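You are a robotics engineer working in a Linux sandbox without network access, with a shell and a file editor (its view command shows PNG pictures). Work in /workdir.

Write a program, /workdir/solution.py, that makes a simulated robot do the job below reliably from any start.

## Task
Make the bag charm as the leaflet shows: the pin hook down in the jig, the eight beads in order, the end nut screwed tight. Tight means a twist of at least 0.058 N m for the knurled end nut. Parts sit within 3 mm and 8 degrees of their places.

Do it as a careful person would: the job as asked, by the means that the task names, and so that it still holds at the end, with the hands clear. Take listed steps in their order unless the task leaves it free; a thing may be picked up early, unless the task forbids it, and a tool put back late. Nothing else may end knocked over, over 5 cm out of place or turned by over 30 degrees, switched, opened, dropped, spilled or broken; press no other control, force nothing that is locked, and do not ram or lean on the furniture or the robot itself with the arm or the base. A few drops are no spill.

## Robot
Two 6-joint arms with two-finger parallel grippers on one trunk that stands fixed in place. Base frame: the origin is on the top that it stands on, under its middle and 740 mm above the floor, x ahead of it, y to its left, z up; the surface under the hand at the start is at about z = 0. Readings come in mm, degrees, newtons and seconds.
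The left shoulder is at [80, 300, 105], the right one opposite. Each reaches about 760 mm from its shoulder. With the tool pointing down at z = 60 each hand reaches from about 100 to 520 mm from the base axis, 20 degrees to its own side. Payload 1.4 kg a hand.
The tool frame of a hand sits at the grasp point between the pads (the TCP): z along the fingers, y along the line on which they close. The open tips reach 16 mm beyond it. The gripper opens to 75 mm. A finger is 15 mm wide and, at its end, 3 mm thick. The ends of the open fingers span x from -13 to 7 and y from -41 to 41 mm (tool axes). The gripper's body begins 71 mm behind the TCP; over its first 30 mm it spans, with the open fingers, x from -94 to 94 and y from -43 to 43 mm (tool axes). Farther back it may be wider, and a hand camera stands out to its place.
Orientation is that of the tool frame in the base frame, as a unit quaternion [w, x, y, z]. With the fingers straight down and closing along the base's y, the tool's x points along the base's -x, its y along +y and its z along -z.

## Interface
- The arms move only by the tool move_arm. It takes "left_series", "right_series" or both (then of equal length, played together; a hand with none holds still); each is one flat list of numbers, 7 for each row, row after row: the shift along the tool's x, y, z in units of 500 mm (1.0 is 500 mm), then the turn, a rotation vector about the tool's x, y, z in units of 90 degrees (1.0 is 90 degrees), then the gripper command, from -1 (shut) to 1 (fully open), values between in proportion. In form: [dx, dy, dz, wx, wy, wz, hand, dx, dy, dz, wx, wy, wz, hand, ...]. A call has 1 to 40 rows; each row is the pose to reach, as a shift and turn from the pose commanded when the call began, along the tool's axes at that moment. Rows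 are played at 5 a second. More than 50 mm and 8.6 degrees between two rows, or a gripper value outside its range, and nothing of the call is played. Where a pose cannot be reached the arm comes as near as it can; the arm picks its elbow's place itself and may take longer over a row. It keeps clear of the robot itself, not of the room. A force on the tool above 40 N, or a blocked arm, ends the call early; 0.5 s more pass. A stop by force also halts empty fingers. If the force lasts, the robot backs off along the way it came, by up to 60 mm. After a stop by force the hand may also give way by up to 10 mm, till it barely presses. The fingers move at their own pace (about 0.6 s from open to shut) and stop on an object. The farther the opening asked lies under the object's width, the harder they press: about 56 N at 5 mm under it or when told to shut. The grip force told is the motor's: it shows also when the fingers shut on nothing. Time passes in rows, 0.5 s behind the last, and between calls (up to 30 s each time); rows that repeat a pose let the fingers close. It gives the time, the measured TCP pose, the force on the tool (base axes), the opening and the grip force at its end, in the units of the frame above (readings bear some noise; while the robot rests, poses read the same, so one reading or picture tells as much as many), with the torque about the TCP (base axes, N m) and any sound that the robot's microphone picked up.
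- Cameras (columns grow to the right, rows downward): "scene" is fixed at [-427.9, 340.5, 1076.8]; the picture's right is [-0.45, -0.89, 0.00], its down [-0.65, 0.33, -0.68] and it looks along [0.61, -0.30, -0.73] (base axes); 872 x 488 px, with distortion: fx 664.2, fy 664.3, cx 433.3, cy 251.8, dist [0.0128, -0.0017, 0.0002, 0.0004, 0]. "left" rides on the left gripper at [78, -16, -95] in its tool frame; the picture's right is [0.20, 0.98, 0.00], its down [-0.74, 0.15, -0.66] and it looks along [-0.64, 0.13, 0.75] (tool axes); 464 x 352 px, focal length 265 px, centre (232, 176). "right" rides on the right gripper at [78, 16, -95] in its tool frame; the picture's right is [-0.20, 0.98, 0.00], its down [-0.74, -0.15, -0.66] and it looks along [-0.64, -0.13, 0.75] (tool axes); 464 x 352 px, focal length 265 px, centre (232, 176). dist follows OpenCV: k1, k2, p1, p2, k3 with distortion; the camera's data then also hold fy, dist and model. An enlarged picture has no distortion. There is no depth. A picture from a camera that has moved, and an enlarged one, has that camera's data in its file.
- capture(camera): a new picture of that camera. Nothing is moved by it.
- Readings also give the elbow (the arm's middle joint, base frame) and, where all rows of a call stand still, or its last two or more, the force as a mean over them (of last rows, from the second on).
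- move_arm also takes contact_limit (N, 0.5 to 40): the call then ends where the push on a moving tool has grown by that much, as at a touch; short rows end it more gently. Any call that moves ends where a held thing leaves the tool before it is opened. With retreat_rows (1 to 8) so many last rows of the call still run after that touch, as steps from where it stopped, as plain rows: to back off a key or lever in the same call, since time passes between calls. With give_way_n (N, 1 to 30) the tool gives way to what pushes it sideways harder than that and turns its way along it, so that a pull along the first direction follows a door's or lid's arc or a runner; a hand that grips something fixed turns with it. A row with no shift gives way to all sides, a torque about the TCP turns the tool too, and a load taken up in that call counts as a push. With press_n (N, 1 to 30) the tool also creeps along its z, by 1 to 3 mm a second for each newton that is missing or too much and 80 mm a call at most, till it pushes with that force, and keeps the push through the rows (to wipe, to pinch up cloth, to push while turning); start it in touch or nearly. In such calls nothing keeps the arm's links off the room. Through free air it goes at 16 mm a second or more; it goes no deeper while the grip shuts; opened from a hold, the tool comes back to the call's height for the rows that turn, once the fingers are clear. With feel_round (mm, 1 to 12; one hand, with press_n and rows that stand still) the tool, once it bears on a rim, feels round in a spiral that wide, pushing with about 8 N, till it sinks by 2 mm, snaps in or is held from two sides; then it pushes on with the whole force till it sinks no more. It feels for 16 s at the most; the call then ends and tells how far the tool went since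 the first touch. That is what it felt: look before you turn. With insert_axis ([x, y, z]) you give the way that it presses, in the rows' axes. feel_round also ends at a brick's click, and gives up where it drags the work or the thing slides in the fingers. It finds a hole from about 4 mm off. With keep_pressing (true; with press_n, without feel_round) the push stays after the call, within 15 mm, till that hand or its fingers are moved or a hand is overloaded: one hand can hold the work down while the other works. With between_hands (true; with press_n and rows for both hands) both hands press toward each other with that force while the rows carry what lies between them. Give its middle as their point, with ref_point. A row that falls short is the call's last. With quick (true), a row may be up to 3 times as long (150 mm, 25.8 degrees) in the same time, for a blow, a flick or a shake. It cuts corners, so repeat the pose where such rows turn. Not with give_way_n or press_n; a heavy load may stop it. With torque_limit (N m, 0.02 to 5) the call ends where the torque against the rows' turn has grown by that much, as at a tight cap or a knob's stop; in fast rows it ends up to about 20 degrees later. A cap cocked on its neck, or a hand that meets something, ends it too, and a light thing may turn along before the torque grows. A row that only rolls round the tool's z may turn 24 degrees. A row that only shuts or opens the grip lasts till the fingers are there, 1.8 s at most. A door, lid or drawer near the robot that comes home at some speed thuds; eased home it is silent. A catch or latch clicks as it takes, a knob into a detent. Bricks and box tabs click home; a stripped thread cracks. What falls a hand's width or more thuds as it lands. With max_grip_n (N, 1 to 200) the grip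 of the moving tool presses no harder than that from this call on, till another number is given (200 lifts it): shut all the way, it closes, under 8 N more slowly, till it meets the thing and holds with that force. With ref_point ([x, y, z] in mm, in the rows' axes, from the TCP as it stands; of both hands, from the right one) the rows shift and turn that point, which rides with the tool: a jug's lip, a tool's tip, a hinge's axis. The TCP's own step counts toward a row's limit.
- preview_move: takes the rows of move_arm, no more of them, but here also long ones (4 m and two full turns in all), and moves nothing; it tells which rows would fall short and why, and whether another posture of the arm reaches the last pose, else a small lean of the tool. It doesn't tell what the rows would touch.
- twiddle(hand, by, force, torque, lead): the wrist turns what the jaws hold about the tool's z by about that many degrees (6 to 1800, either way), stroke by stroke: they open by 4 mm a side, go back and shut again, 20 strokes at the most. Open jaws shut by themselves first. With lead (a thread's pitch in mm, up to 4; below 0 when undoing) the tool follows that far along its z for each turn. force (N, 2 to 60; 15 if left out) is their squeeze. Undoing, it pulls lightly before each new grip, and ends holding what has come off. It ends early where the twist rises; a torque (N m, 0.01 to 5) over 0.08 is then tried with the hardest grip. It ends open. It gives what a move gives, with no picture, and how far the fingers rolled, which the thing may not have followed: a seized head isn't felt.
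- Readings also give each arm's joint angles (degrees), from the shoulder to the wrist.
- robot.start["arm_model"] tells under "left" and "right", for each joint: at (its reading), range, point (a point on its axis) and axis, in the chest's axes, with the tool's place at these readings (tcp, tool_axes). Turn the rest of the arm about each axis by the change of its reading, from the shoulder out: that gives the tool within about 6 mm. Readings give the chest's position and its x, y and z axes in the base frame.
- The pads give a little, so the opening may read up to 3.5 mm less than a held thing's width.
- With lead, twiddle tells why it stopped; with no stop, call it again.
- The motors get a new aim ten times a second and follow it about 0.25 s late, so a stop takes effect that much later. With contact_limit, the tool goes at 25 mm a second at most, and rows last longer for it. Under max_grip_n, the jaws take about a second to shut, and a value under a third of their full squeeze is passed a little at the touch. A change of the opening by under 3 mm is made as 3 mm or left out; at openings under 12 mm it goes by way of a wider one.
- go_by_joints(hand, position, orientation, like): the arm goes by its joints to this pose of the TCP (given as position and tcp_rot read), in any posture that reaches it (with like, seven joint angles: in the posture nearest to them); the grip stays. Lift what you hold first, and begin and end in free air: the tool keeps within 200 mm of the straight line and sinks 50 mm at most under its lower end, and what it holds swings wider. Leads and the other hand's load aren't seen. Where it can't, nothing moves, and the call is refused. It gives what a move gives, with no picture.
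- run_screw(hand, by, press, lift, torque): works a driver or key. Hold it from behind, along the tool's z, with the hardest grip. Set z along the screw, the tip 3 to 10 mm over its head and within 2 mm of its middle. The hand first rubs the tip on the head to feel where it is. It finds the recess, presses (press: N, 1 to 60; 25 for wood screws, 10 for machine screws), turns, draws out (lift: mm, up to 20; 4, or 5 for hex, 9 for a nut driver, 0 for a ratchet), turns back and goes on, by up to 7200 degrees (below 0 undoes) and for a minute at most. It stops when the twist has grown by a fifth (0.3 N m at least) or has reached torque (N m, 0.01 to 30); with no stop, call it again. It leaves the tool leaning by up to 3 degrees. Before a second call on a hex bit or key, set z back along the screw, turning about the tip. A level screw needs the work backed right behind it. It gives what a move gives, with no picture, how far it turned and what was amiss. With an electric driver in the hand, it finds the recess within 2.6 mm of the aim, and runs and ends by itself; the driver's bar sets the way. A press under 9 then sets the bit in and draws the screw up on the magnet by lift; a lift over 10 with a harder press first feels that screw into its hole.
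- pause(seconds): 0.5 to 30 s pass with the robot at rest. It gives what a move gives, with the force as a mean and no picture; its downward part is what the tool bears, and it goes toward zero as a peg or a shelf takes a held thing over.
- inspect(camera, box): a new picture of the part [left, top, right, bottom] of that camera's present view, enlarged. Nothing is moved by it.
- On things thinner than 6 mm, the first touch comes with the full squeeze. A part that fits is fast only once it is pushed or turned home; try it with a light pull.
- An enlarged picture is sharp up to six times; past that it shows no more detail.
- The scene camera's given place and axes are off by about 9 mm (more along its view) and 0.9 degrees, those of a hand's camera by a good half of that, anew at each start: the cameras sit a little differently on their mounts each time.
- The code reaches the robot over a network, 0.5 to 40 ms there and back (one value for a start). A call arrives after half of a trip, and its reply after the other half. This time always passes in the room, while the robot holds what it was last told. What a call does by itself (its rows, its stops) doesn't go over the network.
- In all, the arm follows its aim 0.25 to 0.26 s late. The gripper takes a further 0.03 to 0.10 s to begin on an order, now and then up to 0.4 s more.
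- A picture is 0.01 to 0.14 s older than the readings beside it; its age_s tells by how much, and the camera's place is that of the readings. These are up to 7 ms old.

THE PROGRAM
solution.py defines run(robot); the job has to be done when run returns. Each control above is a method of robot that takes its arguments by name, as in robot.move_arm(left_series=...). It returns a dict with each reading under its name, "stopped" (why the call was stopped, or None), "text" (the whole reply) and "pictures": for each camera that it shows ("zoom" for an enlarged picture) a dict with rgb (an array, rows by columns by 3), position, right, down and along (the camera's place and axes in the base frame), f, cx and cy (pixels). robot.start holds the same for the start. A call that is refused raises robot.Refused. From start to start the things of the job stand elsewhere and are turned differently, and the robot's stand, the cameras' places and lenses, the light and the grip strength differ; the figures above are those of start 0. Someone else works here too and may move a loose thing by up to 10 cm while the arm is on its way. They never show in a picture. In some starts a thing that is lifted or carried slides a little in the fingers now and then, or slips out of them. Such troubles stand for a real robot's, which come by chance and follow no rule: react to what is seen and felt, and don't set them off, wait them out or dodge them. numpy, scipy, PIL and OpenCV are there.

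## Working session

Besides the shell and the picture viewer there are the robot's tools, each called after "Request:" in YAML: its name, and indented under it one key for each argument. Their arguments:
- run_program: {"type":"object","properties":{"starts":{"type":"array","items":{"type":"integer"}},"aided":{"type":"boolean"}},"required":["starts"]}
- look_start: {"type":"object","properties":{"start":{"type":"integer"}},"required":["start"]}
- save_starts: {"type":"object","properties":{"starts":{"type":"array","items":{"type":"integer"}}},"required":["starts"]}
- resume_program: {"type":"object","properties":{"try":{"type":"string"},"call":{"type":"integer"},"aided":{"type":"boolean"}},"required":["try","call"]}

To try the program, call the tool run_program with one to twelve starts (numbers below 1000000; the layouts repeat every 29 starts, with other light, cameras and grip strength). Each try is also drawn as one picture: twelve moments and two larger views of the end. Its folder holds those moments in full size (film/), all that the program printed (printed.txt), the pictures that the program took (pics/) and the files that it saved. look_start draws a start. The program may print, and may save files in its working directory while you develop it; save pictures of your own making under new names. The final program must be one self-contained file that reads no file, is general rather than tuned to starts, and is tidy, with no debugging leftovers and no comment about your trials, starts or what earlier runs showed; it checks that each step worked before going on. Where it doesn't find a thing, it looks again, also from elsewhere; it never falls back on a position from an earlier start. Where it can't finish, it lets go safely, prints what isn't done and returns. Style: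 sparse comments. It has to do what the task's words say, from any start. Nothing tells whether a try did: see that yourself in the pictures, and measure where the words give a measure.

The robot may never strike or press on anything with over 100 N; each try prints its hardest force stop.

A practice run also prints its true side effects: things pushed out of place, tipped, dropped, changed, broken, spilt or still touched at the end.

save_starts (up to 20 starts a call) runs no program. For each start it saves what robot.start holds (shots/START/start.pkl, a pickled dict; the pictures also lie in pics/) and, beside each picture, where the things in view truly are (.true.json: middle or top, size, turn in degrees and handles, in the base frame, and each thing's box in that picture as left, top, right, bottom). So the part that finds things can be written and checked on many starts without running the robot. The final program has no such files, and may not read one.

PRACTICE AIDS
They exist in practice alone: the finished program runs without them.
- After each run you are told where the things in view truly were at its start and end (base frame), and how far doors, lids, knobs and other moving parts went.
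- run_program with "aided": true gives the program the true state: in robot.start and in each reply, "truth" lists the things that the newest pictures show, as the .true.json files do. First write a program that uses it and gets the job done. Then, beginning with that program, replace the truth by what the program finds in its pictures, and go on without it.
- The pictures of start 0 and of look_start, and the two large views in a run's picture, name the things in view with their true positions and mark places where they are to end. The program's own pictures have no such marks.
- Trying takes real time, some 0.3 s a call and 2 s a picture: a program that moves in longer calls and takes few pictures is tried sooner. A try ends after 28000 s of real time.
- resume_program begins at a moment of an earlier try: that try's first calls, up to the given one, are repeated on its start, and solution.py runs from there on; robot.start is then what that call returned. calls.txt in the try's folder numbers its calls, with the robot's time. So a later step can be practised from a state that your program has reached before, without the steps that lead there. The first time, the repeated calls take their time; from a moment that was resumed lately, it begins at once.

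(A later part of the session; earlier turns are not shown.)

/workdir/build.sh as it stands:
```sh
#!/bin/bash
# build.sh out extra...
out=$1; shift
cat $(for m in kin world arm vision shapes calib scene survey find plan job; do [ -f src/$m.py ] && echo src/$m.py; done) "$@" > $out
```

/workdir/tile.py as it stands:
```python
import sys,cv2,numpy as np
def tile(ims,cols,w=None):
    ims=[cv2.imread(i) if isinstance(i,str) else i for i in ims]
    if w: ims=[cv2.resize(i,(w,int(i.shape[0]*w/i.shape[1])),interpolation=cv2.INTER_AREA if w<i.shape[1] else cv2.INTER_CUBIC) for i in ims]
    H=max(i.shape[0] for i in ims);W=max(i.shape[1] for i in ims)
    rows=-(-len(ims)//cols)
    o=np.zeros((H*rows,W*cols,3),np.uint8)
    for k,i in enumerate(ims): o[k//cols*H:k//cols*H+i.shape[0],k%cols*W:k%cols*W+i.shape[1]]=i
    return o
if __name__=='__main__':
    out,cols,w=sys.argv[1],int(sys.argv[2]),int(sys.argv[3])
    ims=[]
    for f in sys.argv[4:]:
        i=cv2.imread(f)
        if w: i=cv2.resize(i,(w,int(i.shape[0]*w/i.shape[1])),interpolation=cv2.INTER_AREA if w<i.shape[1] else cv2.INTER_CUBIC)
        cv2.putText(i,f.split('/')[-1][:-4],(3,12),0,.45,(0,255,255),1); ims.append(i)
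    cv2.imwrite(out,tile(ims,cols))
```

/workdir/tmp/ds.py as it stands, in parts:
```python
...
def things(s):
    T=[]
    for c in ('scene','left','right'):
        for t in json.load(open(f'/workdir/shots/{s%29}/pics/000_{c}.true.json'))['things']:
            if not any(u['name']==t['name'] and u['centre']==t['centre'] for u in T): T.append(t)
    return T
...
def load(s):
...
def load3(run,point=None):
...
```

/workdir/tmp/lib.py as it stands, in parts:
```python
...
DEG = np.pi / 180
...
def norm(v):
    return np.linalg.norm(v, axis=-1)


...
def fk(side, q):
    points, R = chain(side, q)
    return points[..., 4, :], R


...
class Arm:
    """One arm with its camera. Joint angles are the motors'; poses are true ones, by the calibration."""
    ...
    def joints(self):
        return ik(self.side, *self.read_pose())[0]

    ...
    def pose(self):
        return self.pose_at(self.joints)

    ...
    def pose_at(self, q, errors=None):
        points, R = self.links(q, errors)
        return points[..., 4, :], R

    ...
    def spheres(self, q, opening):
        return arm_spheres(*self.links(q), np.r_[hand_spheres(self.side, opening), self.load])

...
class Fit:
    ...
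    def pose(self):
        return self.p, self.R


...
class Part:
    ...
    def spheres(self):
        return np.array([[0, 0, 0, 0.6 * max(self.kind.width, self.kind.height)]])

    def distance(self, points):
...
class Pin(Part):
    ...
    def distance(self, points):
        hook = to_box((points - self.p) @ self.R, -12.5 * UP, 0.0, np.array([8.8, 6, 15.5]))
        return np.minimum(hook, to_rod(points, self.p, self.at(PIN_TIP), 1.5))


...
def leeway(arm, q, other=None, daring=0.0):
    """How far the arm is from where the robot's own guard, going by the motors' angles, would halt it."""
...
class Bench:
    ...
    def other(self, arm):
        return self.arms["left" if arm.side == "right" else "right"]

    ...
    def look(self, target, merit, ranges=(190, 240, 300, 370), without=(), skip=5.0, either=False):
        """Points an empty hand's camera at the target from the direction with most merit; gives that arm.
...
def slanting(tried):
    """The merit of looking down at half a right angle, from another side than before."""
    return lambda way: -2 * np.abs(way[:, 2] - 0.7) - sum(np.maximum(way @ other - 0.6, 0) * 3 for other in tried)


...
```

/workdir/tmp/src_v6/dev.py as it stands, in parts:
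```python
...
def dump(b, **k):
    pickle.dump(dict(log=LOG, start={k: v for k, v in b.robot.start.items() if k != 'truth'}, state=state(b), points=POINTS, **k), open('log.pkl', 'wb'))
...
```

```bash
cd /workdir; cat src/plan.py; cat tmp/seg.sh tmp/sum.sh
```

```text
# ---------------------------------------------------------------- planning

LIFT, RETREAT = 50.0, 40.0


class Grasp:
    """How an arm holds a part: the part's place and axes in the tool's axes."""

    def __init__(self, arm, part, p, R, width, opening):
        self.arm, self.part, self.p, self.R = arm, part, p, R
        self.width, self.opening, self.home = width, opening, None

    def tool(self, p, R):
        """The tool's pose that gives the part this pose."""
        R = R @ self.R.T
        return p - R @ self.p, R

    def held(self):
        p, R = self.arm.pose
        return p + R @ self.p, R @ self.R

    def holds(self):
        return max(min(self.width, self.part.kind.width) - 4.5, 0.8) < self.arm.opening < self.width + 2.5

    def note(self, p, R):
        """Takes this as the part's present pose."""
        place, axes = self.arm.pose
        self.p, self.R = (p - place) @ axes, axes.T @ R
        spheres = self.part.spheres()
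        self.arm.load = np.c_[self.p + spheres[:, :3] @ self.R.T, spheres[:, 3]]

    def bring(self, p, R, **options):
        self.arm.go(*self.tool(p, R), **options)


def ways_to_take(part, anyhow):
    """Tool axes in the part's axes, the point on its axis to grip and the width there.

    Taken anyhow, it may be held by its ends or by a hand that is rolled to reach far, and a cube may be met askew.
    """
    kind, tilts = part.kind, np.arange(-180, 180, 5) * DEG
    if kind is PIN:
        around, tilt, station = grid(np.arange(0, 360, 10) * DEG, tilts, [36.0, 50, 65, 80, 95])
        return orient(around, tilt), station, np.full(len(tilt), kind.width)
    axes = orient(*grid(np.arange(0, 360, 90 if kind.square else 10) * DEG, tilts))
    ways = [(axes, kind.width)]
    if anyhow:
        ways += [(spin(0, s * np.pi / 2) @ orient(0.0, tilts), kind.height) for s in (-1, 1)]
    if anyhow and kind.square:
        ways += [(part.R.T @ spin(2, s * 18 * DEG) @ part.R @ axes, 1.26 * kind.width) for axes, _ in ways for s in (-1, 1)]
    elif anyhow:
        heading, tilt, roll = grid(*[np.arange(*span) * DEG for span in ((-90, 90, 7.5), (47.5, 56, 1.25), (-30, 31, 5))])
        ways.append((part.R.T @ orient(heading, tilt) @ spin(2, roll), kind.width))
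    widths = np.concatenate([np.full(len(axes), width) for axes, width in ways])
    return np.concatenate([axes for axes, _ in ways]), np.zeros(len(widths)), widths


def lift_from(arm, p):
    """The way up from a place; at arm's length it slants inward, beside the arm's foot outward."""
    outward = (p - shoulder(arm.side)) * [1, 1, 0]
    return LIFT * UP + unit(outward) * np.interp(norm(outward), [70, 130, 610, 810], [20, 0, 0, -100])[..., None]


def grasps(bench, arm, part, anyhow, without):
    """The ways in which the arm can take the part where it lies, with their merits."""
    axes, station, width = ways_to_take(part, anyhow)
    way, depth = grid(np.flatnonzero((part.R @ axes)[:, 2, 2] < (-0.56 if anyhow else -0.67)), [9.0, 11, 12.5, 14, 14.8])
    R = part.R @ axes[way]
    point = np.c_[np.where(R[:, 2, 0] > 0.3, -1.5, np.interp(depth, [9, 15], [-1.5, 1.5])), 0 * depth, depth]
    hold = point - station[way, None] * axes[way, 2]
    p = part.p - np.einsum("nij,nj->ni", R, hold)
    up = lift_from(arm, p)
    q, room = arm.reach(np.array([p, p - 15 * R[..., 2], p - LIFT * R[..., 2], p + 0.3 * up, p + up]), R)
    room, gap, play = room.min(0), np.zeros(len(p)), np.zeros(len(p))
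    without = [part, bench.other(arm), *without]
    deepest = np.full(len(axes), np.inf)
    for size, deep in itertools.product(np.unique(width), np.unique(depth)):
        test = np.flatnonzero((room > 4) & (width[way] == size) & (depth == deep) & (deepest[way] > deep - 2.2))
        for slack in (5.0, 9.0, 16.0):
            found = bench.clearance(arm, q[0, test], size + slack + 3, without)
            test, found = test[found > 1], found[found > 1]
            clear = bench.clearance(arm, q[1:, test], size + slack + 3, without).min(0) > 2
            test = test[clear]
            gap[test], play[test] = found[clear], slack
        deepest[way[test]] = np.minimum(deepest[way[test]], deep)
    merit = (0.2 * np.minimum(gap, 4) + 0.08 * play + 0.03 * np.minimum(room, 25) - 0.25 * np.maximum(depth - 10, 0)
             - 0.01 * station[way] - 2 * np.abs(R[:, 2, 1]) - 0.3 * np.maximum(width[way] - part.kind.width, 0))
    merit[play > 0] += 0.08 * np.minimum(leeway(arm, q[0, play > 0]), 15)
    return [(merit[i], Grasp(arm, part, hold[i], axes[way[i]].T, width[way[i]], width[way[i]] + play[i]))
            for i in np.flatnonzero(play > 0)]


def placing(bench, grasp, axes, places, need, merit=0.0):
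    """The best of these axes for taking the part down through the places, the first `need` at least.

    Gives its merit, the axes, the first place and the last clear one; or None.
    A part that is already held gets by with less room.
    """
    arm = grasp.arm
    least_room, least_gap = (1.5, -0.5) if len(arm.load) else (5, 1.5)
    places = np.broadcast_to(places, (len(axes),) + np.shape(places)[-2:])
    p, R = grasp.tool(places, axes[:, None])
    q, room = arm.reach(p, R)
    room = np.minimum.accumulate(np.minimum(room, arm.reach(p[:, -1:] - RETREAT * R[..., 2], R)[1] + 3), 1)
    merit = merit + 0.03 * np.minimum(room[:, need - 1], 25) + 0.2 * np.minimum(room[:, need - 1] - 5, 0)
    merit += bench.whim(len(merit))
    rows = np.flatnonzero((room[:, need - 1] > least_room) & (merit > -5))
    rows = rows[np.argsort(-merit[rows])[:24]]
    gap = np.minimum.accumulate(bench.clearance(arm, q[rows], grasp.width + 10, [grasp.part, bench.other(arm)]), 1)
    count = np.maximum(np.sum((gap > 1.5) & (room[rows] > 5), 1), need)
    options = [(merit[i] + 0.005 * norm(places[i, n - 1] - places[i, 0]) + 0.1 * min(clear, 5),
                axes[i], places[i, 0], places[i, n - 1])
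               for i, n, clear in zip(rows, count, gap[:, need - 1]) if clear > least_gap]
    return max(options, key=lambda option: option[0], default=None)


def permitted(grasp):
    """Whether the robot's guard lets the hand go in, with a little to spare, and lift the part."""
    arm, (p, R) = grasp.arm, grasp.tool(*grasp.part.pose)
    nearest = min((foot for foot, _, _ in POSTS), key=lambda foot: norm(foot - p))
    steps = np.array([-LIFT * R[:, 2], -15 * R[:, 2], 2.5 * unit(nearest - p), lift_from(arm, p)])
    return arm.may_pass(arm.reach(p + steps, R)[0], grasp.opening)


def plan(bench, part, goal, anyhow=False, without=()):
    """The best grasp from which goal(grasp) finds a placing, or None."""
    best = {}
    for arm in bench.arms.values():
        for merit, grasp in sorted(grasps(bench, arm, part, anyhow, without), key=lambda option: -option[0]):
            pose = np.r_[grasp.R[:, 2], grasp.R[:, 0], grasp.p @ grasp.R[:, 2] // 15] if part.kind is PIN else grasp.R[:, 2]
            key = arm, tuple(np.round(pose, 2))
            if key not in best and (not bench.daring or permitted(grasp)):
                best[key] = merit, grasp
    leaning = {arm: 3 * bench.whim() for arm in bench.arms.values()}
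    options = [(merit + found[0] + leaning[grasp.arm], grasp)
               for merit, grasp in best.values() for found in [goal(grasp)] if found]
    return max(options, key=lambda option: option[0], default=(0, None))[1]


def watch_merit(bench, grasp):
    """An arm whose foot is near the jig has little room to look at what the other one holds there."""
    return 0.025 * min(norm((bench.jig[0] - shoulder(bench.other(grasp.arm).side))[:2]) - 320, 0)


def into_jig(bench):
    centre, R = bench.jig
    places = centre + (JIG_TOP + np.array([[50], [35], [15], [0]])) * UP
    return lambda grasp: placing(bench, grasp, R @ spin(2, [0, np.pi]), places, 4, watch_merit(bench, grasp))


def slant_merit(grasp):
    return -1.5 * np.abs(grasp.R[0, 2] * np.sign(grasp.R[2, 2]) - 0.45)


def onto_pin(bench, kind, seat):
    """The goal of a bead whose middle is to come to this height on the pin."""
    axes = bench.jig[1] @ spin(2, np.arange(0, 360, 90 if kind.square else 10) * DEG)
    axes = np.r_[axes, axes @ spin(0, np.pi)]
    heights = np.arange(seat, PIN_TIP + kind.height / 2 + 32, 6.0)[::-1]
    need = np.sum(heights > PIN_TIP - kind.height / 2 - 10)
    places = bench.pin.p + heights[:, None] * bench.pin.R[:, 2]
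    return lambda grasp: placing(bench, grasp, axes, places, need, slant_merit(grasp) + watch_merit(bench, grasp))


def clear_turns(bench, grasp, place):
    """The longest clockwise row of yaws that a part held upright can take at a place and above it."""
    arm, yaws = grasp.arm, np.arange(0, -720, -5) * DEG
    p, R = grasp.tool(place + np.array([[[0]], [[15]], [[32]]]) * UP, spin(2, yaws[:72]))
    q, room = arm.reach(p, R)
    good = (room > 5).all(0) & (arm.reach(p[0] - 25 * R[..., 2], R)[1] > 2)
    if good.any():
        good[good] = bench.clearance(arm, q[:, good], grasp.opening, [grasp.part, bench.pin, bench.other(arm)]).min(0) > 1.5
    rows = ndimage.label(np.tile(good, 2))[0]
    yaws = yaws[rows == np.bincount(rows, rows > 0).argmax()] if good.any() else yaws[:0]
    return yaws[max(0, len(yaws) - 29) // 2:][:29]


def onto_thread(bench, place):
    """The goal of the nut: over the pin, with room to turn it clockwise."""
    def goal(grasp):
        yaws = clear_turns(bench, grasp, place)
        merit = len(yaws) / 20 + slant_merit(grasp) + watch_merit(bench, grasp)
        return (merit, spin(2, yaws[1]), place + 30 * UP, place) if len(yaws) > 8 else None
    return goal


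def crown_grasp(bench, part, place):
    """A grasp of the charm's top at a place that leaves room to turn, and its yaws."""
    options = [Grasp(arm, part, 13.3 * UP, orient(0.0, tilt * DEG).T, part.kind.width, 26.0)
               for tilt in (30, 25, 35, 40) for arm in bench.arms.values()]
    options = [(grasp, clear_turns(bench, grasp, place)) for grasp in options]
    grasp, yaws = max(options, key=lambda option: min(len(option[1]), 22))
    if len(yaws) < 9:
        raise Trouble("there is no room at the top of the charm")
    return grasp, yaws


def free_spot(bench, arm, part):
    inward, radius = grid(np.arange(-40, 100, 5) * DEG, np.arange(220, 400, 20.0))
    spots = shoulder(arm.side) * [1, 1, 0] + radius[:, None] * (spin(2, -SIDE[arm.side] * inward) @ X)
    radii = np.arange(0, 130 if part.kind is PIN else 80, 12)
    heights = bench.distance(spots[:, None, None] + np.array([ring(r, 24, 24) for r in radii]), [part]).min(2)
    return spots[np.argmax(np.cumprod(heights > 22, 1).sum(1) - norm(spots - bench.jig[0]) / 200)]


def lies_free(bench, pin, spot, ways):
    """Whether the pin, laid about a spot in these directions, has bare table under it."""
    return bench.distance(spot + 24 * UP + np.arange(-95, 96, 10)[:, None] * ways[..., None, :], [pin]).min(-1) > 22


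def handy_way(bench, arm, spot, part):
    """The direction in which a part lies best at a spot: away from the arm, or for the pin one that lets it reach the jig."""
    outward = unit((spot - shoulder(arm.side)) * [1, 1, 0])
    for angle in (90, -90, 125, -125, 0, 180) if part.kind is PIN else ():
        way = spin(2, -SIDE[arm.side] * angle * DEG) @ outward
        laid = Pin(lying_pin(spot + 4.5 * UP, way, np.pi / 2))
        if lies_free(bench, part, spot, way) and plan(bench, laid, into_jig(bench), without=[part]):
            return way, 1.0
    return outward, 0.2 if part.kind is PIN else 1.0


def onto_table(bench, part):
    """The goal of a part that is put down in a free place, upright or lying so that it can be taken well."""
    spots = {arm: free_spot(bench, arm, part) for arm in bench.arms.values()}
    ways = {arm: handy_way(bench, arm, spot, part) for arm, spot in spots.items()}
    heading, tilt = grid(np.arange(0, 360, 15) * DEG, np.arange(-45, 46, 5) * DEG)
    kind, is_pin = part.kind, part.kind is PIN

    def goal(grasp):
        axes, (way, worth) = orient(heading, tilt) @ grasp.R, ways[grasp.arm]
        if 0.1 < abs(grasp.R[1, 2]) < 0.9 and not is_pin:
            axes = np.r_[axes, spin(2, np.unique(heading)) @ part.R]
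        axis = axes[..., 2]
        slant, along = np.arccos(np.clip(axis[:, 2], -1, 1)) / DEG, unit(axis[:, :2]) @ way[:2]
        if kind.name not in ("nut", "pin"):
            slant, along = np.minimum(slant, 180 - slant), np.abs(along)
        merit = np.select([slant < (0 if is_pin else 16), np.abs(slant - 90) < (3 if is_pin else 31), slant > 170],
                          [4 - slant / 10, 2 * worth * along - np.abs(slant - 90) / 20, -9.0 if is_pin else -3.0], -9.0)
        if is_pin:
            merit[merit > -5] -= 3.0 * ~lies_free(bench, part, spots[grasp.arm], axis[merit > -5])
        low = np.full(len(axes), 7.5) if is_pin else -(axes[:, 2] @ kind.shape.points.T).min(1)
        places = spots[grasp.arm] - 60 * is_pin * axis[:, None] + (low[:, None] + [LIFT, 20, 6, 3.5, 1.5])[..., None] * UP
        found = placing(bench, grasp, axes, places, 5, merit)
        return placing(bench, grasp, axes, places, 3, merit) if found is None and len(grasp.arm.load) else found
    return goal


def back_home(grasp):
    """The goal of a part that goes back with the hand to where that took it."""
    p, R = grasp.home
    place = p + R @ grasp.p
    return 0.0, R @ grasp.R, place + lift_from(grasp.arm, p), place + UP
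#!/bin/bash
# seg.sh run start c0 c1 [width]
awk -v a=$3 -v b=$4 '$2 ~ /^c/ {c=substr($2,2)+0; if (c>=a && c<=b) print}' /workdir/runs/$1_start$2/out.txt | grep -v "spot_held\|stops so far: [0-9]*, the hardest at [0-9]* N$" | sed -e 's/  */ /g; s/\[ /[/g; s/ \]/]/g' | cut -c1-${5:-200}
#!/bin/bash
for d in /workdir/runs/$1_start*; do echo "== ${d##*/}"; grep -h "MISHAP\|BUG\|TRUTH.*purple\|CUBE\|END rss\|TEXT" $d/out.txt | grep -v "torque grew" | cut -c1-${2:-170} | head -${3:-24}; done
```

```bash
cd /workdir; tmp/seg.sh 032 186 196 216 330
```

```text
 297 c196 go left [177.9 51.5 201.7] err [0.4 0.4 0.2] F [-1.0, -1.0, 0.9] open 16.6
 298 c198 measure(grasp(left hp[3. -0.3 12.4] axis[-0.51 -0. -0.86] open34) [178.81 47.84 184.07] 30 (,([178.81 47.84 180.07],arr))) -> ([178.67 47.69 189.76],arr)
 298 c198 align(grasp(left hp[3. -0.3 12.4] axis[-0.51 -0. -0.86] open34) [178.81 47.84 189.57] arr [178.81 47.84 184.07] 30 (,([178.81 47.84 180.07],arr))) -> arr
 300 c199 go left [178.4 52. 190.8] err [0.1 0.5 -0.5] F [0.4, -0.2, 1.8] open 16.6
 301 c200 go left [178.4 52. 179.8] err [0.7 0.3 -0.1] F [-0.2, -1.1, 0.8] open 16.6
 301 c200 lower(grasp(left hp[2.8 -1. 12.6] axis[-0.51 0. -0.86] open34) ([178.81 47.84 178.57],[178.81 47.84 167.57]) arr) -> True
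 302 c202 beside_pin(grasp(left hp[2.8 -1. 12.6] axis[-0.51 0. -0.86] open34)) -> False
 306 c203 go left [178.4 52. 102.3] err [-0.6 -0.5 0.2] F [0.3, 0.7, 1.1] open 16.6
 309 c207 confirm(gold@[178.8 47.8 41.1] z[0. 0. 1.]) -> fit([179. 47.8 41.2] z[0. 0. 1.] s0.60 e66 sh1.00)
 309 c208 TRUTH charm [180 50 93] y90 t0
 309 c208 checkpoint thread2
 309 c208 STEP thread teal
 339 c209 park(right [-0.96 0.23 1.74 0.99 0.16 0.94]) -> None
 342 c210 TEXT move_arm stops so far: 1, the hardest at 62 N | stopped in row 12 (left hand): the force on the tool passed its limit at 62 N (the readings are from after the stop); the commanded pose is now the measured one
 342 c210 examine(teal@[265.5 2.1 10.4] z[0. 0. 1.]) TROUBLE stopped in row 12 (left hand): the force on the tool passed its limit at 62 N (the readings are from after the stop); the commanded pose is now the measured one
 342 c210 MISHAP thread stopped in row 12 (left hand): the force on the tool passed its limit at 62 N (the readings are from after the stop); the commanded pose is now the measured one
 342 c210 STEP traced
 343 c212 let_go() -> None
 345 c213 park(left) -> None
 346 c213 park(right) -> None
```

```bash
cd /workdir; cat tmp/ds.py tmp/resume.py tmp/show.py; sed -n 205,214p runs/032_start186/calls.txt | cut -c1-400; ls runs/032_start186
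```

```text
import sys,pickle,json,time,types,glob;sys.path.insert(0,'/workdir');sys.path.insert(0,'/workdir/tmp')
from tile import tile
from lib import *
import lib
np.set_printoptions(precision=2,suppress=True,linewidth=200)
RUNS={int(r.split('start')[1]):r for r in glob.glob('/workdir/runs/00[78]_start*')}
NAME={'gold':'gold','teal':'teal','white':'white','large':'orange','purple':'purple','knurled':'nut','pink':'pink','green':'green','black':'black'}
def things(s):
    T=[]
    for c in ('scene','left','right'):
        for t in json.load(open(f'/workdir/shots/{s%29}/pics/000_{c}.true.json'))['things']:
            if not any(u['name']==t['name'] and u['centre']==t['centre'] for u in T): T.append(t)
    return T
def truth(s):
    T=things(s)
    return [(NAME[t['name'].split()[0]],np.array(t['centre']),t['tilt'],t['yaw']) for t in T if t['name'].split()[0] in NAME]
def load(s):
    D=pickle.load(open(RUNS[s]+'/log.pkl','rb'))
    b=Bench(types.SimpleNamespace(start=D['start'])); cams={c.side:c for c in b.cameras}; V=[]
    for e in D['log']:
        if e['tag']=='survey': b.note_table(cams[e['side']],cv2.imdecode(e['png'],1))
    for e in D['log']:
        v=View.__new__(View); v.camera=cams[e['side']]; v.table=np.median(b.tables[e['side']],0); v.rgb=cv2.imdecode(e['png'],1); v.f=e['f']; v.centre=e['centre']; v.size=np.array(v.rgb.shape[1::-1]); v.joints=e['joints']; v.fields={}
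        v.hands=[]
        for arm,(c,r) in zip(b.arms.values(),e['arms']):
            op=e.get('opening',75); H=hand_spheres(arm.side,op)[:,:3]; C=c[:len(H)]
            R=Rotation.align_vectors(C-C.mean(0),H-H.mean(0))[0].as_matrix(); p=C.mean(0)-R@H.mean(0)
            v.hands.append((arm,v.joints if arm is v.camera else ik(arm.side,p,R)[0],op))
        v.update(); v.e=e; v.tag=e['tag']; V.append(v)
    b.leaflet,_=find_leaflet([V[0]]); b.leaflet_doubt=30
    return b,V
def draw(v,shape,pose,im=None,col=(0,255,0),k=1):
    if im is None: im=cv2.resize(v.rgb[...,::-1],None,fx=k,fy=k,interpolation=cv2.INTER_CUBIC)
    for u in seen_edges(v,shape,pose)[1]*k: im[int(u[1]):int(u[1])+1+(k>1),int(u[0]):int(u[0])+1+(k>1)]=col
    return im
def crop(im,uv,r,w=200):
    return cv2.resize(cv2.getRectSubPix(im,(int(2*r),int(2*r)),(float(uv[0]),float(uv[1]))),(w,w),interpolation=cv2.INTER_CUBIC)
def rough(s):
    b,V=load(s)
    b.tips=[t for t in [fingertip(v,v.e['s']) for v in V if v.tag=='finger' and v.e['s']] if t]
    blobs=[(v,k,uv) for v in V if v.tag in('tile','survey') for k,uv,_ in colour_blobs(v,b.hidden(v))]
    beads=calibrate_roughly(b.cameras,blobs,b.tips)
    for v in V: v.update()
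    return b,V,beads
def fine(b,V,beads,use_truth=None,dist=False):
    S=[]
    for v in V:
        if v.tag not in('blob','tile'): continue
        for k,m in beads:
            p=m.state[:3]
            if not v.inside(v.project(p),14*v.f/v.depth(p)): continue
            poses=[(p,spin(2,a*DEG)) for a in (np.arange(0,90,10) if k.name in('purple','green') else [0])]
            f=search(v,k.shape,poses,6,[20,20,20,.01,.01,1] if v.tag=='blob' else [5,5,5,.01,.01,1],count=2)
            if f is None or f.score<.35: continue
            s=Sighting(v,m,v.project(f.p),.5,distance=norm(f.p-v.eye) if dist and v.tag=='blob' else None); s.view=v; s.fit=f; s.kind=k; S.append(s)
    for k,m in beads: m.level=rest_level(k,m.state[2]-2); m.doubt=.5
    adjust(b.cameras,S,b.tips)
    for v in V: v.update()
    return S
def cal(s):
    b,V=load(s); C=pickle.load(open(f'/workdir/tmp/cal{s}.pkl','rb'))
    for c,e in zip(b.cameras,C['errors']): c.errors=e
    for v in V: v.update()
    return b,V,C
def load2(run):
    D=pickle.load(open(glob.glob(f'/workdir/runs/{run}')[0]+'/log.pkl','rb')); S=D['state']
    b=Bench(types.SimpleNamespace(start=D['start'])); cams={c.side:c for c in b.cameras}; V=[]
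    for c,e in zip(b.cameras,S['errors']): c.errors=e
    b.leaflet,b.leaflet_doubt,b.boards,b.jig,b.rest,b.tables=[S[k] for k in('leaflet','doubt','boards','jig','rest','tables')]
    b.parts=[Part(KINDS[k],(p,R)) for k,p,R in S['parts']]
    for e in D['log']:
        v=View.__new__(View); v.camera=cams[e['side']]; v.table=e['table']; v.rgb=cv2.imdecode(e['png'],1); v.f=e['f']; v.centre=e['centre']; v.size=np.array(v.rgb.shape[1::-1]); v.joints=e['joints']; v.fields={}
        v.hands=[(cams[s],q,o) for s,q,o in e['hands']]; v.update(); v.e=e; v.tag=e['tag']; V.append(v)
    b.D=D
    return b,V
def bgr(v): return v.rgb[...,::-1].copy()
def restore(b,S):
    for c,e in zip(b.cameras,S['errors']): c.errors=e
    b.leaflet,b.leaflet_doubt,b.boards,b.jig,b.rest,b.tables=[S[k] for k in('leaflet','doubt','boards','jig','rest','tables')]
    b.parts=[Part(KINDS[k],(p,R)) for k,p,R in S['parts']]
    for p,f in zip(b.parts,S['flags']): vars(p).update(f)
    b.pin=None if S['pin'] is None else Pin(S['pin'])
    if b.pin: vars(b.pin).update(S['pinflags'])
    for s,a in b.arms.items(): a.aim,a.grip,a.reading=S['arms'][s]
    vars(b).update(S.get('more',{}))
def load3(run,point=None):
    D=pickle.load(open(glob.glob('/workdir/runs/'+run.replace('_','_start'))[0]+'/log.pkl','rb'))
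    b=Bench(types.SimpleNamespace(start=D['start'])); cams={c.side:c for c in b.cameras}; V=[]
    restore(b,D['state'] if point is None else [s for n,s in D['points'] if n==point][-1])
    for e in D['log']:
        v=View.__new__(View); v.camera=cams[e['side']]; v.table=e['table']; v.rgb=cv2.imdecode(e['png'],1); v.f=e['f']; v.centre=e['centre']; v.size=np.array(v.rgb.shape[1::-1]); v.joints=e['joints']; v.fields={}
        v.hands=[(cams[s],q,o) for s,q,o in e['hands']]; v.update(); v.e=e; v.tag=e['tag']; V.append(v)
    b.D=D
    return b,V
def wides(V): return [v for v in V if v.tag=='scene_tiles'][:9]+[v for v in V if v.tag=='look_round' and v.f<300]
# resume.py RUN POINT exp.py : builds solution.py that goes on from a checkpoint
import sys,pickle,glob,zlib,base64,subprocess
run,point,*exps=sys.argv[1:]
path=glob.glob('/workdir/runs/'+run.replace('_','_start'))[0]
D=pickle.load(open(path+'/log.pkl','rb')); S=D['state'] if point=='end' else [s for n,s in D['points'] if n==point][-1]
for p in D['start']['pictures'].values(): p['rgb']=p['rgb'].shape
open('/workdir/tmp/state.py','w').write('RESUME = %r\nPOINT_NAME = %r\n'%(base64.b64encode(zlib.compress(pickle.dumps(dict(start=D['start'],state=S)))),point))
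subprocess.run(['./build.sh','solution.py','src/dev.py','tmp/state.py']+exps,cwd='/workdir')
print(path.split('/')[-1],'call',S['call'])
import sys,pickle,glob,cv2,numpy as np
def render(e,w=340):
    im=cv2.imdecode(e['png'],1)[...,::-1].copy(); k=w/im.shape[1]
    im=cv2.resize(im,None,fx=k,fy=k,interpolation=cv2.INTER_AREA); s=''
    for uv,score,_ in e['marks'].values():
        for u in (uv*k).astype(int): im[max(u[1],0):u[1]+1,max(u[0],0):u[0]+1]=(0,255,0)
        s+=' %.2f'%score
    cv2.putText(im,'%d %s %s%s'%(e['n'],e['side'][0],e['tag'][:10],s[:22]),(2,12),0,.42,(0,255,255),1)
    out=np.zeros((int(w*352/464),w,3),np.uint8); h=min(len(out),len(im)); out[:h,:im.shape[1]]=im[:h,:w]; return out
def montage(ims,cols):
    while len(ims)%cols: ims.append(ims[0]*0)
    return np.vstack([np.hstack(ims[i:i+cols]) for i in range(0,len(ims),cols)])
if __name__=='__main__':
    ims=[];w=340
    for a in sys.argv[1:]:
        if a[0]=='w': w=int(a[1:])
        elif '_' in a: L=pickle.load(open(glob.glob('/workdir/runs/'+a.replace('_','_start'))[0]+'/log.pkl','rb'))['log']
        elif a[0].isalpha(): ims+=[render(e,w) for e in L if e['tag']==a]
        elif '-' in a: i,j=map(int,a.split('-')); ims+=[render(e,w) for e in L[i:j+1]]
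        else: ims.append(render(L[int(a)],w))
    cv2.imwrite('/workdir/tmp/o.png',montage(ims,min(len(ims),1380//w)))
205 216.2 s preview_move
206 217.7 s move_arm
207 217.8 s inspect
208 217.8 s capture
209 239.6 s move_arm
210 242.9 s move_arm
211 242.9 s preview_move
212 244.3 s move_arm
213 249.7 s move_arm
214 253.6 s move_arm
calls.txt
film
film.png
log.pkl
out.txt
pics
printed.txt
solution.py
```

```bash
cd /workdir; ./build.sh tmp/lib.py; cd tmp; cat > t50.py <<'EOF'
from ds import *
def fake(b, verbose=True):
    PATHS=[]
    def play(self, joints, grip=None, **k):
        self.grip = self.grip if grip is None else grip
        PATHS.append((self, self.joints, np.array(joints), self.grip))
        self.aim = fk(self.side, joints[-1]); r=dict(self.reading); x,y,z,w=Rotation.from_matrix(self.aim[1]).as_quat()
        r[self.side+'_position']=self.aim[0]; r[self.side+'_tcp_rot']=[w,x,y,z]; r[self.side+'_opening']=self.grip; r['text']=''; self.reading=r
    lib.Arm.play=play
    return PATHS
if __name__=='__main__':
    b,V=load3('032_186','thread2'); P=fake(b)
    arm=b.arms['left']; print(arm.joints/DEG, arm.pose[0], arm.grip, arm.opening)
    part=min([p for p in b.parts if p.kind.name=='teal'],key=lambda p:norm(p.p[:2]-[265,2]))
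    t=time.time(); b.look(part.p,slanting([]),without=[part]); print(time.time()-t)
    for a,q0,J,g in P:
        print(a.side,len(J),g)
        if a is arm:
            for i,q in enumerate([q0]+list(J)):
                c,r=a.spheres(q,75); d=b.distance(c)-r; k=d.argmin()
                print(i,(q/DEG).round(0),a.pose_at(q)[0].round(0),'gap',d.min().round(1),k,c[k].round(0),'pin',(b.pin.distance(c)-r).min().round(1),'lee',leeway(a,q,b.other(a)).round(1))
EOF
export OMP_NUM_THREADS=1 OPENBLAS_NUM_THREADS=1; python t50.py
```

```text
[-64.65 -25.42 123.22  46.44   3.21   3.06] [171.21  70.43 135.61] 28 27.6
18.570356607437134
right 20 75
left 12 75
0 [-65. -25. 123.  46.   3.   3.] [171.  70. 136.] gap -14.9 82 [ 67. 310. 175.] pin 36.9 lee 60.9
1 [-64. -30. 124.  48.   4.   3.] [165.  82. 148.] gap -17.2 82 [ 65. 316. 172.] pin 41.5 lee 52.5
2 [-65. -41. 126.  51.   3.   3.] [153. 108. 166.] gap -21.9 82 [ 60. 327. 163.] pin 60.2 lee 32.5
3 [-64. -42. 125.  53.   4.   8.] [156. 115. 171.] gap -22.2 82 [ 59. 327. 163.] pin 65.0 lee 32.4
4 [-62. -36. 121.  55.   5.  16.] [168. 109. 171.] gap -19.8 82 [ 61. 321. 168.] pin 58.8 lee 47.5
5 [-61. -30. 118.  57.   6.  23.] [182. 102. 170.] gap -17.2 82 [ 64. 315. 172.] pin 47.7 lee 66.3
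6 [-59. -24. 114.  58.   6.  31.] [197.  94. 168.] gap -14.4 82 [ 67. 308. 176.] pin 36.2 lee 88.2
7 [-58. -18. 110.  60.   7.  39.] [212.  85. 163.] gap -11.4 82 [ 71. 301. 179.] pin 25.0 lee 106.5
8 [-56. -12. 107.  62.   8.  47.] [229.  76. 157.] gap -8.3 82 [ 76. 294. 181.] pin 14.0 lee 115.7
9 [-55.  -5. 103.  62.   9.  54.] [245.  65. 144.] gap -5.0 82 [ 81. 286. 182.] pin 2.6 lee 126.3
10 [-55.   3. 102.  60.   9.  54.] [257.  50. 116.] gap -1.4 82 [ 87. 278. 182.] pin 3.7 lee 135.9
11 [-55.  10. 100.  58.   9.  54.] [266.  38.  85.] gap 2.0 82 [ 92. 270. 181.] pin 19.0 lee 144.8
12 [-55.  13. 100.  57.   9.  54.] [270.  32.  70.] gap 3.6 82 [ 95. 266. 180.] pin 26.3 lee 143.3
```

```bash
cd /workdir; tmp/seg.sh 032 178 170 330 190 | grep -v " go \|align\|measure" | head -70; grep -h "^ *[0-9]* c[0-9]* jig" runs/032_start178/out.txt | sed -e 's/  */ /g' | cut -c1-1200
```

```text
 248 c171 stance(1.80) -> ([281.26 151.93 33.26],arr)
 248 c171 straighten() -> None
 249 c172 TRUTH charm [280 150 93] y-90 t0
 249 c172 checkpoint stand_pin1
 249 c172 STEP thread gold
 252 c174 examine(gold@[293.4 -137.6 15.2] z[0. 0. 1.]) -> True
 258 c174 plan(gold@[294. -136.6 14.5] z[0. 0. 1.]) -> grasp(left hp[1.4 0. 14.8] axis[-0.5 0. -0.87] open34)
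 263 c175 park(right [-0.96 0.59 1.27 0.9 0.47 0.88]) -> None
 266 c177 refit(gold@[294. -136.6 14.5] z[0. 0. 1.] (v121)) -> None
 268 c181 refit(gold@[289.5 -142.6 14.5] z[0. 0. 1.] (v121,v122)) -> None
 272 c185 shut left 25 -> 16.6
 275 c186 take(grasp(left hp[1.4 0. 14.8] axis[-0.5 0. -0.87] open34)) -> None
 280 c187 STRAYED left 9.2 mm 2.2 deg rows 12 [-35.19 -17.8 96.6 66.22 1.06 -7.25] [-35.36 -18.13 96.78 67.94 -0.52 -7.]
 280 c187 carry(grasp(left hp[0.6 0.1 15.1] axis[-0.5 -0. -0.87] open34)) -> (arr,[281.03 152.17 90.05])
 281 c188 STEP traced
 283 c191 let_go() -> None
 285 c192 park(left) -> None
 285 c192 park(right) -> None
 288 c195 stance(1.80) -> ([281.46 152.2 33.36],arr)
 288 c195 straighten() -> None
 293 c200 confirm(gold@[281. 152.2 41.] z[0. 0. 1.] 0.36) -> None
 421 c292 hunt(gold (v128,v129,v130) [280.91 154.56 10.] 5) -> None
 424 c293 park(right) -> None
 445 c308 park(left) -> None
 459 c323 park(right) -> None
 166 c129 jig [281.02 152.17 0.05] 90.14180780607707 rest [429.16 -35.75 -0.01] teal@[405.4 167.8 9.8] z[0. 0. 1.] teal@[304.6 302.8 19.9] z[0. 0. 1.] purple@[173. 105.2 8.2] z[0. 0. 1.] orange@[134.4 -9.3 11.4] z[0. 0. 1.] pink@[347.3 -77.1 18.7] z[0. 0. 1.] green@[373.1 393. 18.7] z[0. 0. 1.] white@[374. 96.7 8.9] z[0. 0. 1.] white@[203.3 404.6 9. ] z[0. 0. 1.] gold@[ 293.4 -137.6 15.2] z[0. 0. 1.] gold@[242. 208.5 4.4] z[0. 0. 1.] black@[315.2 335.8 20.3] z[0. 0. 1.] nut@[252.5 49. 7.6] z[-0. -0. 1.]
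```

```bash
cd /workdir; grep -h "STEP\|MISHAP" runs/032_start178/out.txt | grep -v traced | cut -c1-140 | head -50; cd tmp; python -c "
from ds import *
for t in things(4): print(t['name'],np.round(t['centre']),t.get('size'),t['tilt'])
"
```

```text
   0 c0 STEP take_stock
 167 c130 STEP stand_pin
 249 c172 STEP thread gold
 281 c188 MISHAP thread stopped in row 2 (left hand): the held thing left the tool; the commanded pose is now the measured one
1604 c1318 STEP thread gold
1640 c1355 STEP thread teal
1650 c1359 MISHAP thread the teal part is not where it was
1658 c1365 STEP thread teal
1698 c1401 STEP thread white
2144 c1797 MISHAP thread a white part was not found
2151 c1803 STEP thread white
2193 c1838 STEP thread orange
2264 c1889 STEP thread white
2669 c2233 MISHAP thread a white part was not found
2678 c2239 STEP thread white
3056 c2592 MISHAP thread a white part was not found
3065 c2598 STEP thread white
3485 c2965 MISHAP thread a white part was not found
3495 c2971 STEP thread white
3898 c3335 MISHAP thread a white part was not found
3910 c3341 STEP thread white
4418 c3783 MISHAP thread a white part was not found
4430 c3789 STEP thread white
4890 c4157 MISHAP thread a white part was not found
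4902 c4163 STEP thread white
5347 c4532 MISHAP thread a white part was not found
5356 c4538 STEP thread white
5755 c4886 MISHAP thread a white part was not found
5766 c4892 STEP thread white
6227 c5245 MISHAP thread a white part was not found
6237 c5251 STEP thread white
6669 c5605 MISHAP thread a white part was not found
charm pin [428. -34.  22.] [18.0, 12.0, 174.0] 90
gold disc bead [241. 207.   5.] [19.0, 19.0, 9.0] 0
teal barrel bead [405. 166.  10.] [18.0, 18.0, 20.0] 0
white round bead [203. 403.   9.] [21.0, 21.0, 18.0] 0
large orange bead [134. -11.  12.] [26.0, 26.0, 23.0] 0
white round bead [373.  95.   9.] [21.0, 21.0, 18.0] 0
purple cube bead [172. 104.   9.] [17.0, 17.0, 17.0] 0
teal barrel bead [304. 300.  20.] [18.0, 18.0, 20.0] 0
gold disc bead [ 291. -139.   16.] [19.0, 19.0, 9.0] 0
knurled end nut [251.  47.   8.] [15.0, 15.0, 15.0] 0
bead board [345. 335.   8.] [170.0, 120.0, 16.0] 0
black barrel bead [315. 334.  20.] [18.0, 18.0, 20.0] 0
green cube bead [373. 391.  19.] [17.0, 17.0, 17.0] 0
leaflet [614. 163. 133.] [420.0, 193.0, 265.0] 0
pink round bead [345. -79.  19.] [21.0, 21.0, 18.0] 0
bead board [316. -83.   8.] [170.0, 120.0, 16.0] 0
```

```bash
cd /workdir; tmp/seg.sh 032 178 1300 1895 170 | grep -v " go \|align\|measure\|park\|lower\|beside\|refit\|shut\|carry\|traced" | head -60; cd tmp; python - <<'EOF'
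from ds import *
b,V=load3('032_178')
for p in b.parts: print(p.kind.name,p.p,p.placed)
for n,S in b.D['points'][:14]: print(n,S['call'],[(k,p[:2].round(0).tolist()) for k,p,R in S['parts'] if k in('white','gold')])
print([(v.e['n'],v.tag,v.e['call']) for v in V if 1395<v.e['call']<1412 or 1885<v.e['call']<1900])
EOF
```

```text
1603 c1317 hunt(gold [43] [280.91 154.56 10.] 5) -> gold@[454.7 106.2 5.8] z[0.17 0.05 0.98]
1603 c1317 find_part(gold [280.91 154.56 10.]) -> gold@[454.7 106.2 5.8] z[0.17 0.05 0.98]
1603 c1317 recover() -> None
1604 c1318 TRUTH charm [280 150 93] y-90 t0
1604 c1318 STEP thread gold
1607 c1320 examine(gold@[242. 208.5 4.4] z[0. 0. 1.]) -> True
1608 c1320 plan(gold@[241.7 209.2 4.5] z[0. -0. 1.]) -> grasp(left hp[1.4 0. 14.8] axis[-0.57 0. -0.82] open34)
1616 c1330 take(grasp(left hp[1.4 0. 14.8] axis[-0.57 0. -0.82] open34)) -> None
1639 c1354 confirm(gold@[281. 152.2 41.] z[0. 0. 1.]) -> fit([281.2 152.1 41.2] z[0.01 -0. 1.] s0.66 e78 sh1.00)
1640 c1355 TRUTH charm [280 150 93] y-90 t0
1640 c1355 checkpoint thread2
1640 c1355 STEP thread teal
1643 c1357 examine(teal@[405.4 167.8 9.8] z[0. 0. 1.]) -> True
1646 c1357 plan(teal@[409.8 169.8 10.] z[-0. -0. 1.]) -> grasp(left hp[-0.5 0. 11.] axis[-0.57 0. -0.82] open33)
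1650 c1359 take(grasp(left hp[-0.5 0. 11.] axis[-0.57 0. -0.82] open33)) TROUBLE the teal part is not where it was
1650 c1359 MISHAP thread the teal part is not where it was
1650 c1359 let_go() -> None
1657 c1364 stance(1.80) -> ([281.62 152.29 33.19],arr)
1657 c1364 straighten() -> None
1657 c1364 recover() -> None
1658 c1365 TRUTH charm [280 150 93] y-90 t0
1658 c1365 STEP thread teal
1660 c1367 examine(teal@[304.6 302.8 19.9] z[0. 0. 1.]) -> True
1663 c1367 plan(teal@[303.7 303.6 20.] z[0. -0. 1.]) -> grasp(left hp[-0.5 0. 11.] axis[-0.57 0. -0.82] open33)
1672 c1377 take(grasp(left hp[-0.5 0. 11.] axis[-0.57 0. -0.82] open33)) -> None
1697 c1400 confirm(teal@[281. 152.2 55.5] z[0. 0. 1.]) -> fit([280.8 152.2 55.3] z[-0.01 -0. 1.] s0.61 e52 sh1.00)
1698 c1401 TRUTH charm [280 150 93] y-90 t0
1698 c1401 checkpoint thread3
1698 c1401 STEP thread white
1734 c1406 examine(white@[374. 96.7 8.9] z[0. 0. 1.]) -> False
1832 c1497 hunt(white (v1056,v1057,v1058) [373.97 96.75 8.89] 5) -> None
1972 c1626 hunt(white [23] [373.97 96.75 8.89] 5) -> None
2144 c1797 hunt(white [43] [373.97 96.75 8.89] 5) -> None
2144 c1797 find_part(white [373.97 96.75 8.89]) TROUBLE a white part was not found
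2144 c1797 MISHAP thread a white part was not found
2144 c1797 let_go() -> None
2150 c1802 stance(1.80) -> ([281.12 151.86 33.32],arr)
2150 c1802 straighten() -> None
2150 c1802 recover() -> None
2151 c1803 TRUTH charm [280 150 93] y-90 t0
2151 c1803 STEP thread white
2154 c1805 examine(white@[203.3 404.6 9.] z[0. 0. 1.]) -> True
2157 c1805 plan(white@[203.7 405.6 9.] z[0. 0. 1.]) -> grasp(left hp[-0.5 0. 11.] axis[-0.5 0. -0.87] open36)
2167 c1815 take(grasp(left hp[-0.5 0. 11.] axis[-0.5 0. -0.87] open36)) -> None
2192 c1837 confirm(white@[281. 152.2 74.5] z[0. 0. 1.]) -> fit([280.6 151.4 74.6] z[0.01 -0. 1.] s0.71 e68 sh1.00)
2193 c1838 TRUTH charm [280 150 93] y-89 t0
2193 c1838 checkpoint thread4
2193 c1838 STEP thread orange
2201 c1843 examine(orange@[134.4 -9.3 11.4] z[0. 0. 1.]) -> False
2209 c1851 hunt(orange (v1392,v1393,v1394) [134.36 -9.32 11.39] 5) -> orange@[119.8 -36.3 11.6] z[0. 0. 1.]
2209 c1851 find_part(orange [134.36 -9.32 11.39]) -> orange@[119.8 -36.3 11.6] z[0. 0. 1.]
2213 c1853 examine(orange@[119.8 -36.3 11.6] z[0. 0. 1.]) -> True
2215 c1853 plan(orange@[119.1 -35.2 11.6] z[-0. -0. 1.]) -> grasp(left hp[-0.5 0. 11.] axis[-0.57 0. -0.82] open41)
2230 c1865 take(grasp(left hp[-0.5 0. 11.] axis[-0.57 0. -0.82] open41)) -> None
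2263 c1888 confirm(orange@[281. 152.2 95.] z[0. 0. 1.]) -> fit([281. 152.2 95.2] z[0. 0. 1.] s0.58 e54 sh1.00)
2264 c1889 TRUTH charm [280 150 93] y-89 t0
2264 c1889 checkpoint thread5
2264 c1889 STEP thread whitebash: 29514 Killed                     python - <<'EOF'
from ds import *
b,V=load3('032_178')
for p in b.parts: print(p.kind.name,p.p,p.placed)
for n,S in b.D['points'][:14]: print(n,S['call'],[(k,p[:2].round(0).tolist()) for k,p,R in S['parts'] if k in('white','gold')])
print([(v.e['n'],v.tag,v.e['call']) for v in V if 1395<v.e['call']<1412 or 1885<v.e['call']<1900])
EOF
```

```bash
cd /workdir; ls -la runs/032_start178 | head; du -sh runs/032_start178; df -h /workdir | tail -1; python - <<'EOF'
import pickle
D=pickle.load(open('runs/032_start178/log.pkl','rb'))
L=D['log']; print(len(L))
print([(e['n'],e['tag'],e['call']) for e in L if 1399<e['call']<1414])
for n,S in D['points'][:14]: print(n,S['call'],[(k,p[:2].round(0).tolist()) for k,p,R in S['parts'] if k in('white','gold')])
D['log']=L[:1420]; D['points']=D['points'][:12]
pickle.dump(D,open('runs/032_start178/log.pkl','wb'))
EOF
tmp/seg.sh 032 178 1401 1412 250; cat runs/032_start178/printed.txt | tail -30 | cut -c1-250
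```

```text
total 1289880
drwxr-xr-x  4 agent agent       4096 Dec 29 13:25 .
drwxr-xr-x 97 agent agent       4096 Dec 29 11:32 ..
-rw-r--r--  1 agent agent     122310 Jan  1  1970 calls.txt
drwxr-xr-x  2 agent agent       4096 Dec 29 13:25 film
-rw-r--r--  1 agent agent    1418741 Jan  1  1970 film.png
-rw-r--r--  1 agent agent 1318797410 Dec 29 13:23 log.pkl
-rw-r--r--  1 agent agent      35778 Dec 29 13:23 out.txt
drwxr-xr-x  2 agent agent     282624 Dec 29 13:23 pics
-rw-r--r--  1 agent agent        146 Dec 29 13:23 printed.txt
2.6G	runs/032_start178
/dev/vda        252G   15G   68G  18% /
4389
[(1053, 'anchored_view', 1400), (1054, 'examine', 1404), (1055, 'examine', 1406), (1056, 'fresh_views', 1408), (1057, 'fresh_views', 1410), (1058, 'fresh_views', 1411), (1059, 'hunt', 1412), (1060, 'hunt', 1413)]
take_stock0 130 [('white', [374.0, 97.0]), ('white', [203.0, 405.0]), ('gold', [293.0, -138.0]), ('gold', [242.0, 209.0])]
stand_pin1 172 [('white', [374.0, 97.0]), ('white', [203.0, 405.0]), ('gold', [293.0, -138.0]), ('gold', [242.0, 209.0])]
traced1 1318 [('white', [374.0, 97.0]), ('white', [203.0, 405.0]), ('gold', [242.0, 209.0]), ('gold', [455.0, 106.0])]
thread2 1355 [('white', [374.0, 97.0]), ('white', [203.0, 405.0]), ('gold', [455.0, 106.0]), ('gold', [281.0, 152.0])]
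traced2 1365 [('white', [374.0, 97.0]), ('white', [203.0, 405.0]), ('gold', [455.0, 106.0]), ('gold', [281.0, 152.0])]
thread3 1401 [('white', [374.0, 97.0]), ('white', [203.0, 405.0]), ('gold', [455.0, 106.0]), ('gold', [281.0, 152.0])]
traced3 1803 [('white', [203.0, 405.0]), ('gold', [455.0, 106.0]), ('gold', [281.0, 152.0])]
thread4 1838 [('gold', [455.0, 106.0]), ('gold', [281.0, 152.0]), ('white', [281.0, 152.0])]
thread5 1889 [('gold', [455.0, 106.0]), ('gold', [281.0, 152.0]), ('white', [281.0, 152.0])]
traced5 2239 [('gold', [455.0, 106.0]), ('gold', [281.0, 152.0]), ('white', [281.0, 152.0])]
traced5 2598 [('gold', [455.0, 106.0]), ('gold', [281.0, 152.0]), ('white', [281.0, 152.0])]
traced5 2971 [('gold', [455.0, 106.0]), ('gold', [281.0, 152.0]), ('white', [281.0, 152.0])]
traced5 3341 [('gold', [455.0, 106.0]), ('gold', [281.0, 152.0]), ('white', [281.0, 152.0])]
traced5 3789 [('gold', [455.0, 106.0]), ('gold', [281.0, 152.0]), ('white', [281.0, 152.0])]
1698 c1401 TRUTH charm [280 150 93] y-90 t0
1698 c1401 checkpoint thread3
1698 c1401 STEP thread white
1701 c1402 park(right [-0.61 0.23 1.73 0.97 -0.03 -0.46]) -> None
1719 c1402 park(right [-0.61 0.23 1.73 0.97 -0.03 -0.46]) -> None
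1734 c1406 examine(white@[374. 96.7 8.9] z[0. 0. 1.]) -> False
Not done: the white bead, the purple bead, the teal bead, the gold bead, setting the nut on, screwing the nut tight (a white part was not found).
```

```bash
cd /workdir; python tmp/show.py w340 032_178 1054-1058 128-130; ls runs/032_start178/film
```

```text
00_0s.png
01_130s.png
02_405s.png
03_848s.png
04_1276s.png
05_1772s.png
06_2529s.png
07_2988s.png
08_3518s.png
09_4092s.png
10_5041s.png
11_5532s.png
```

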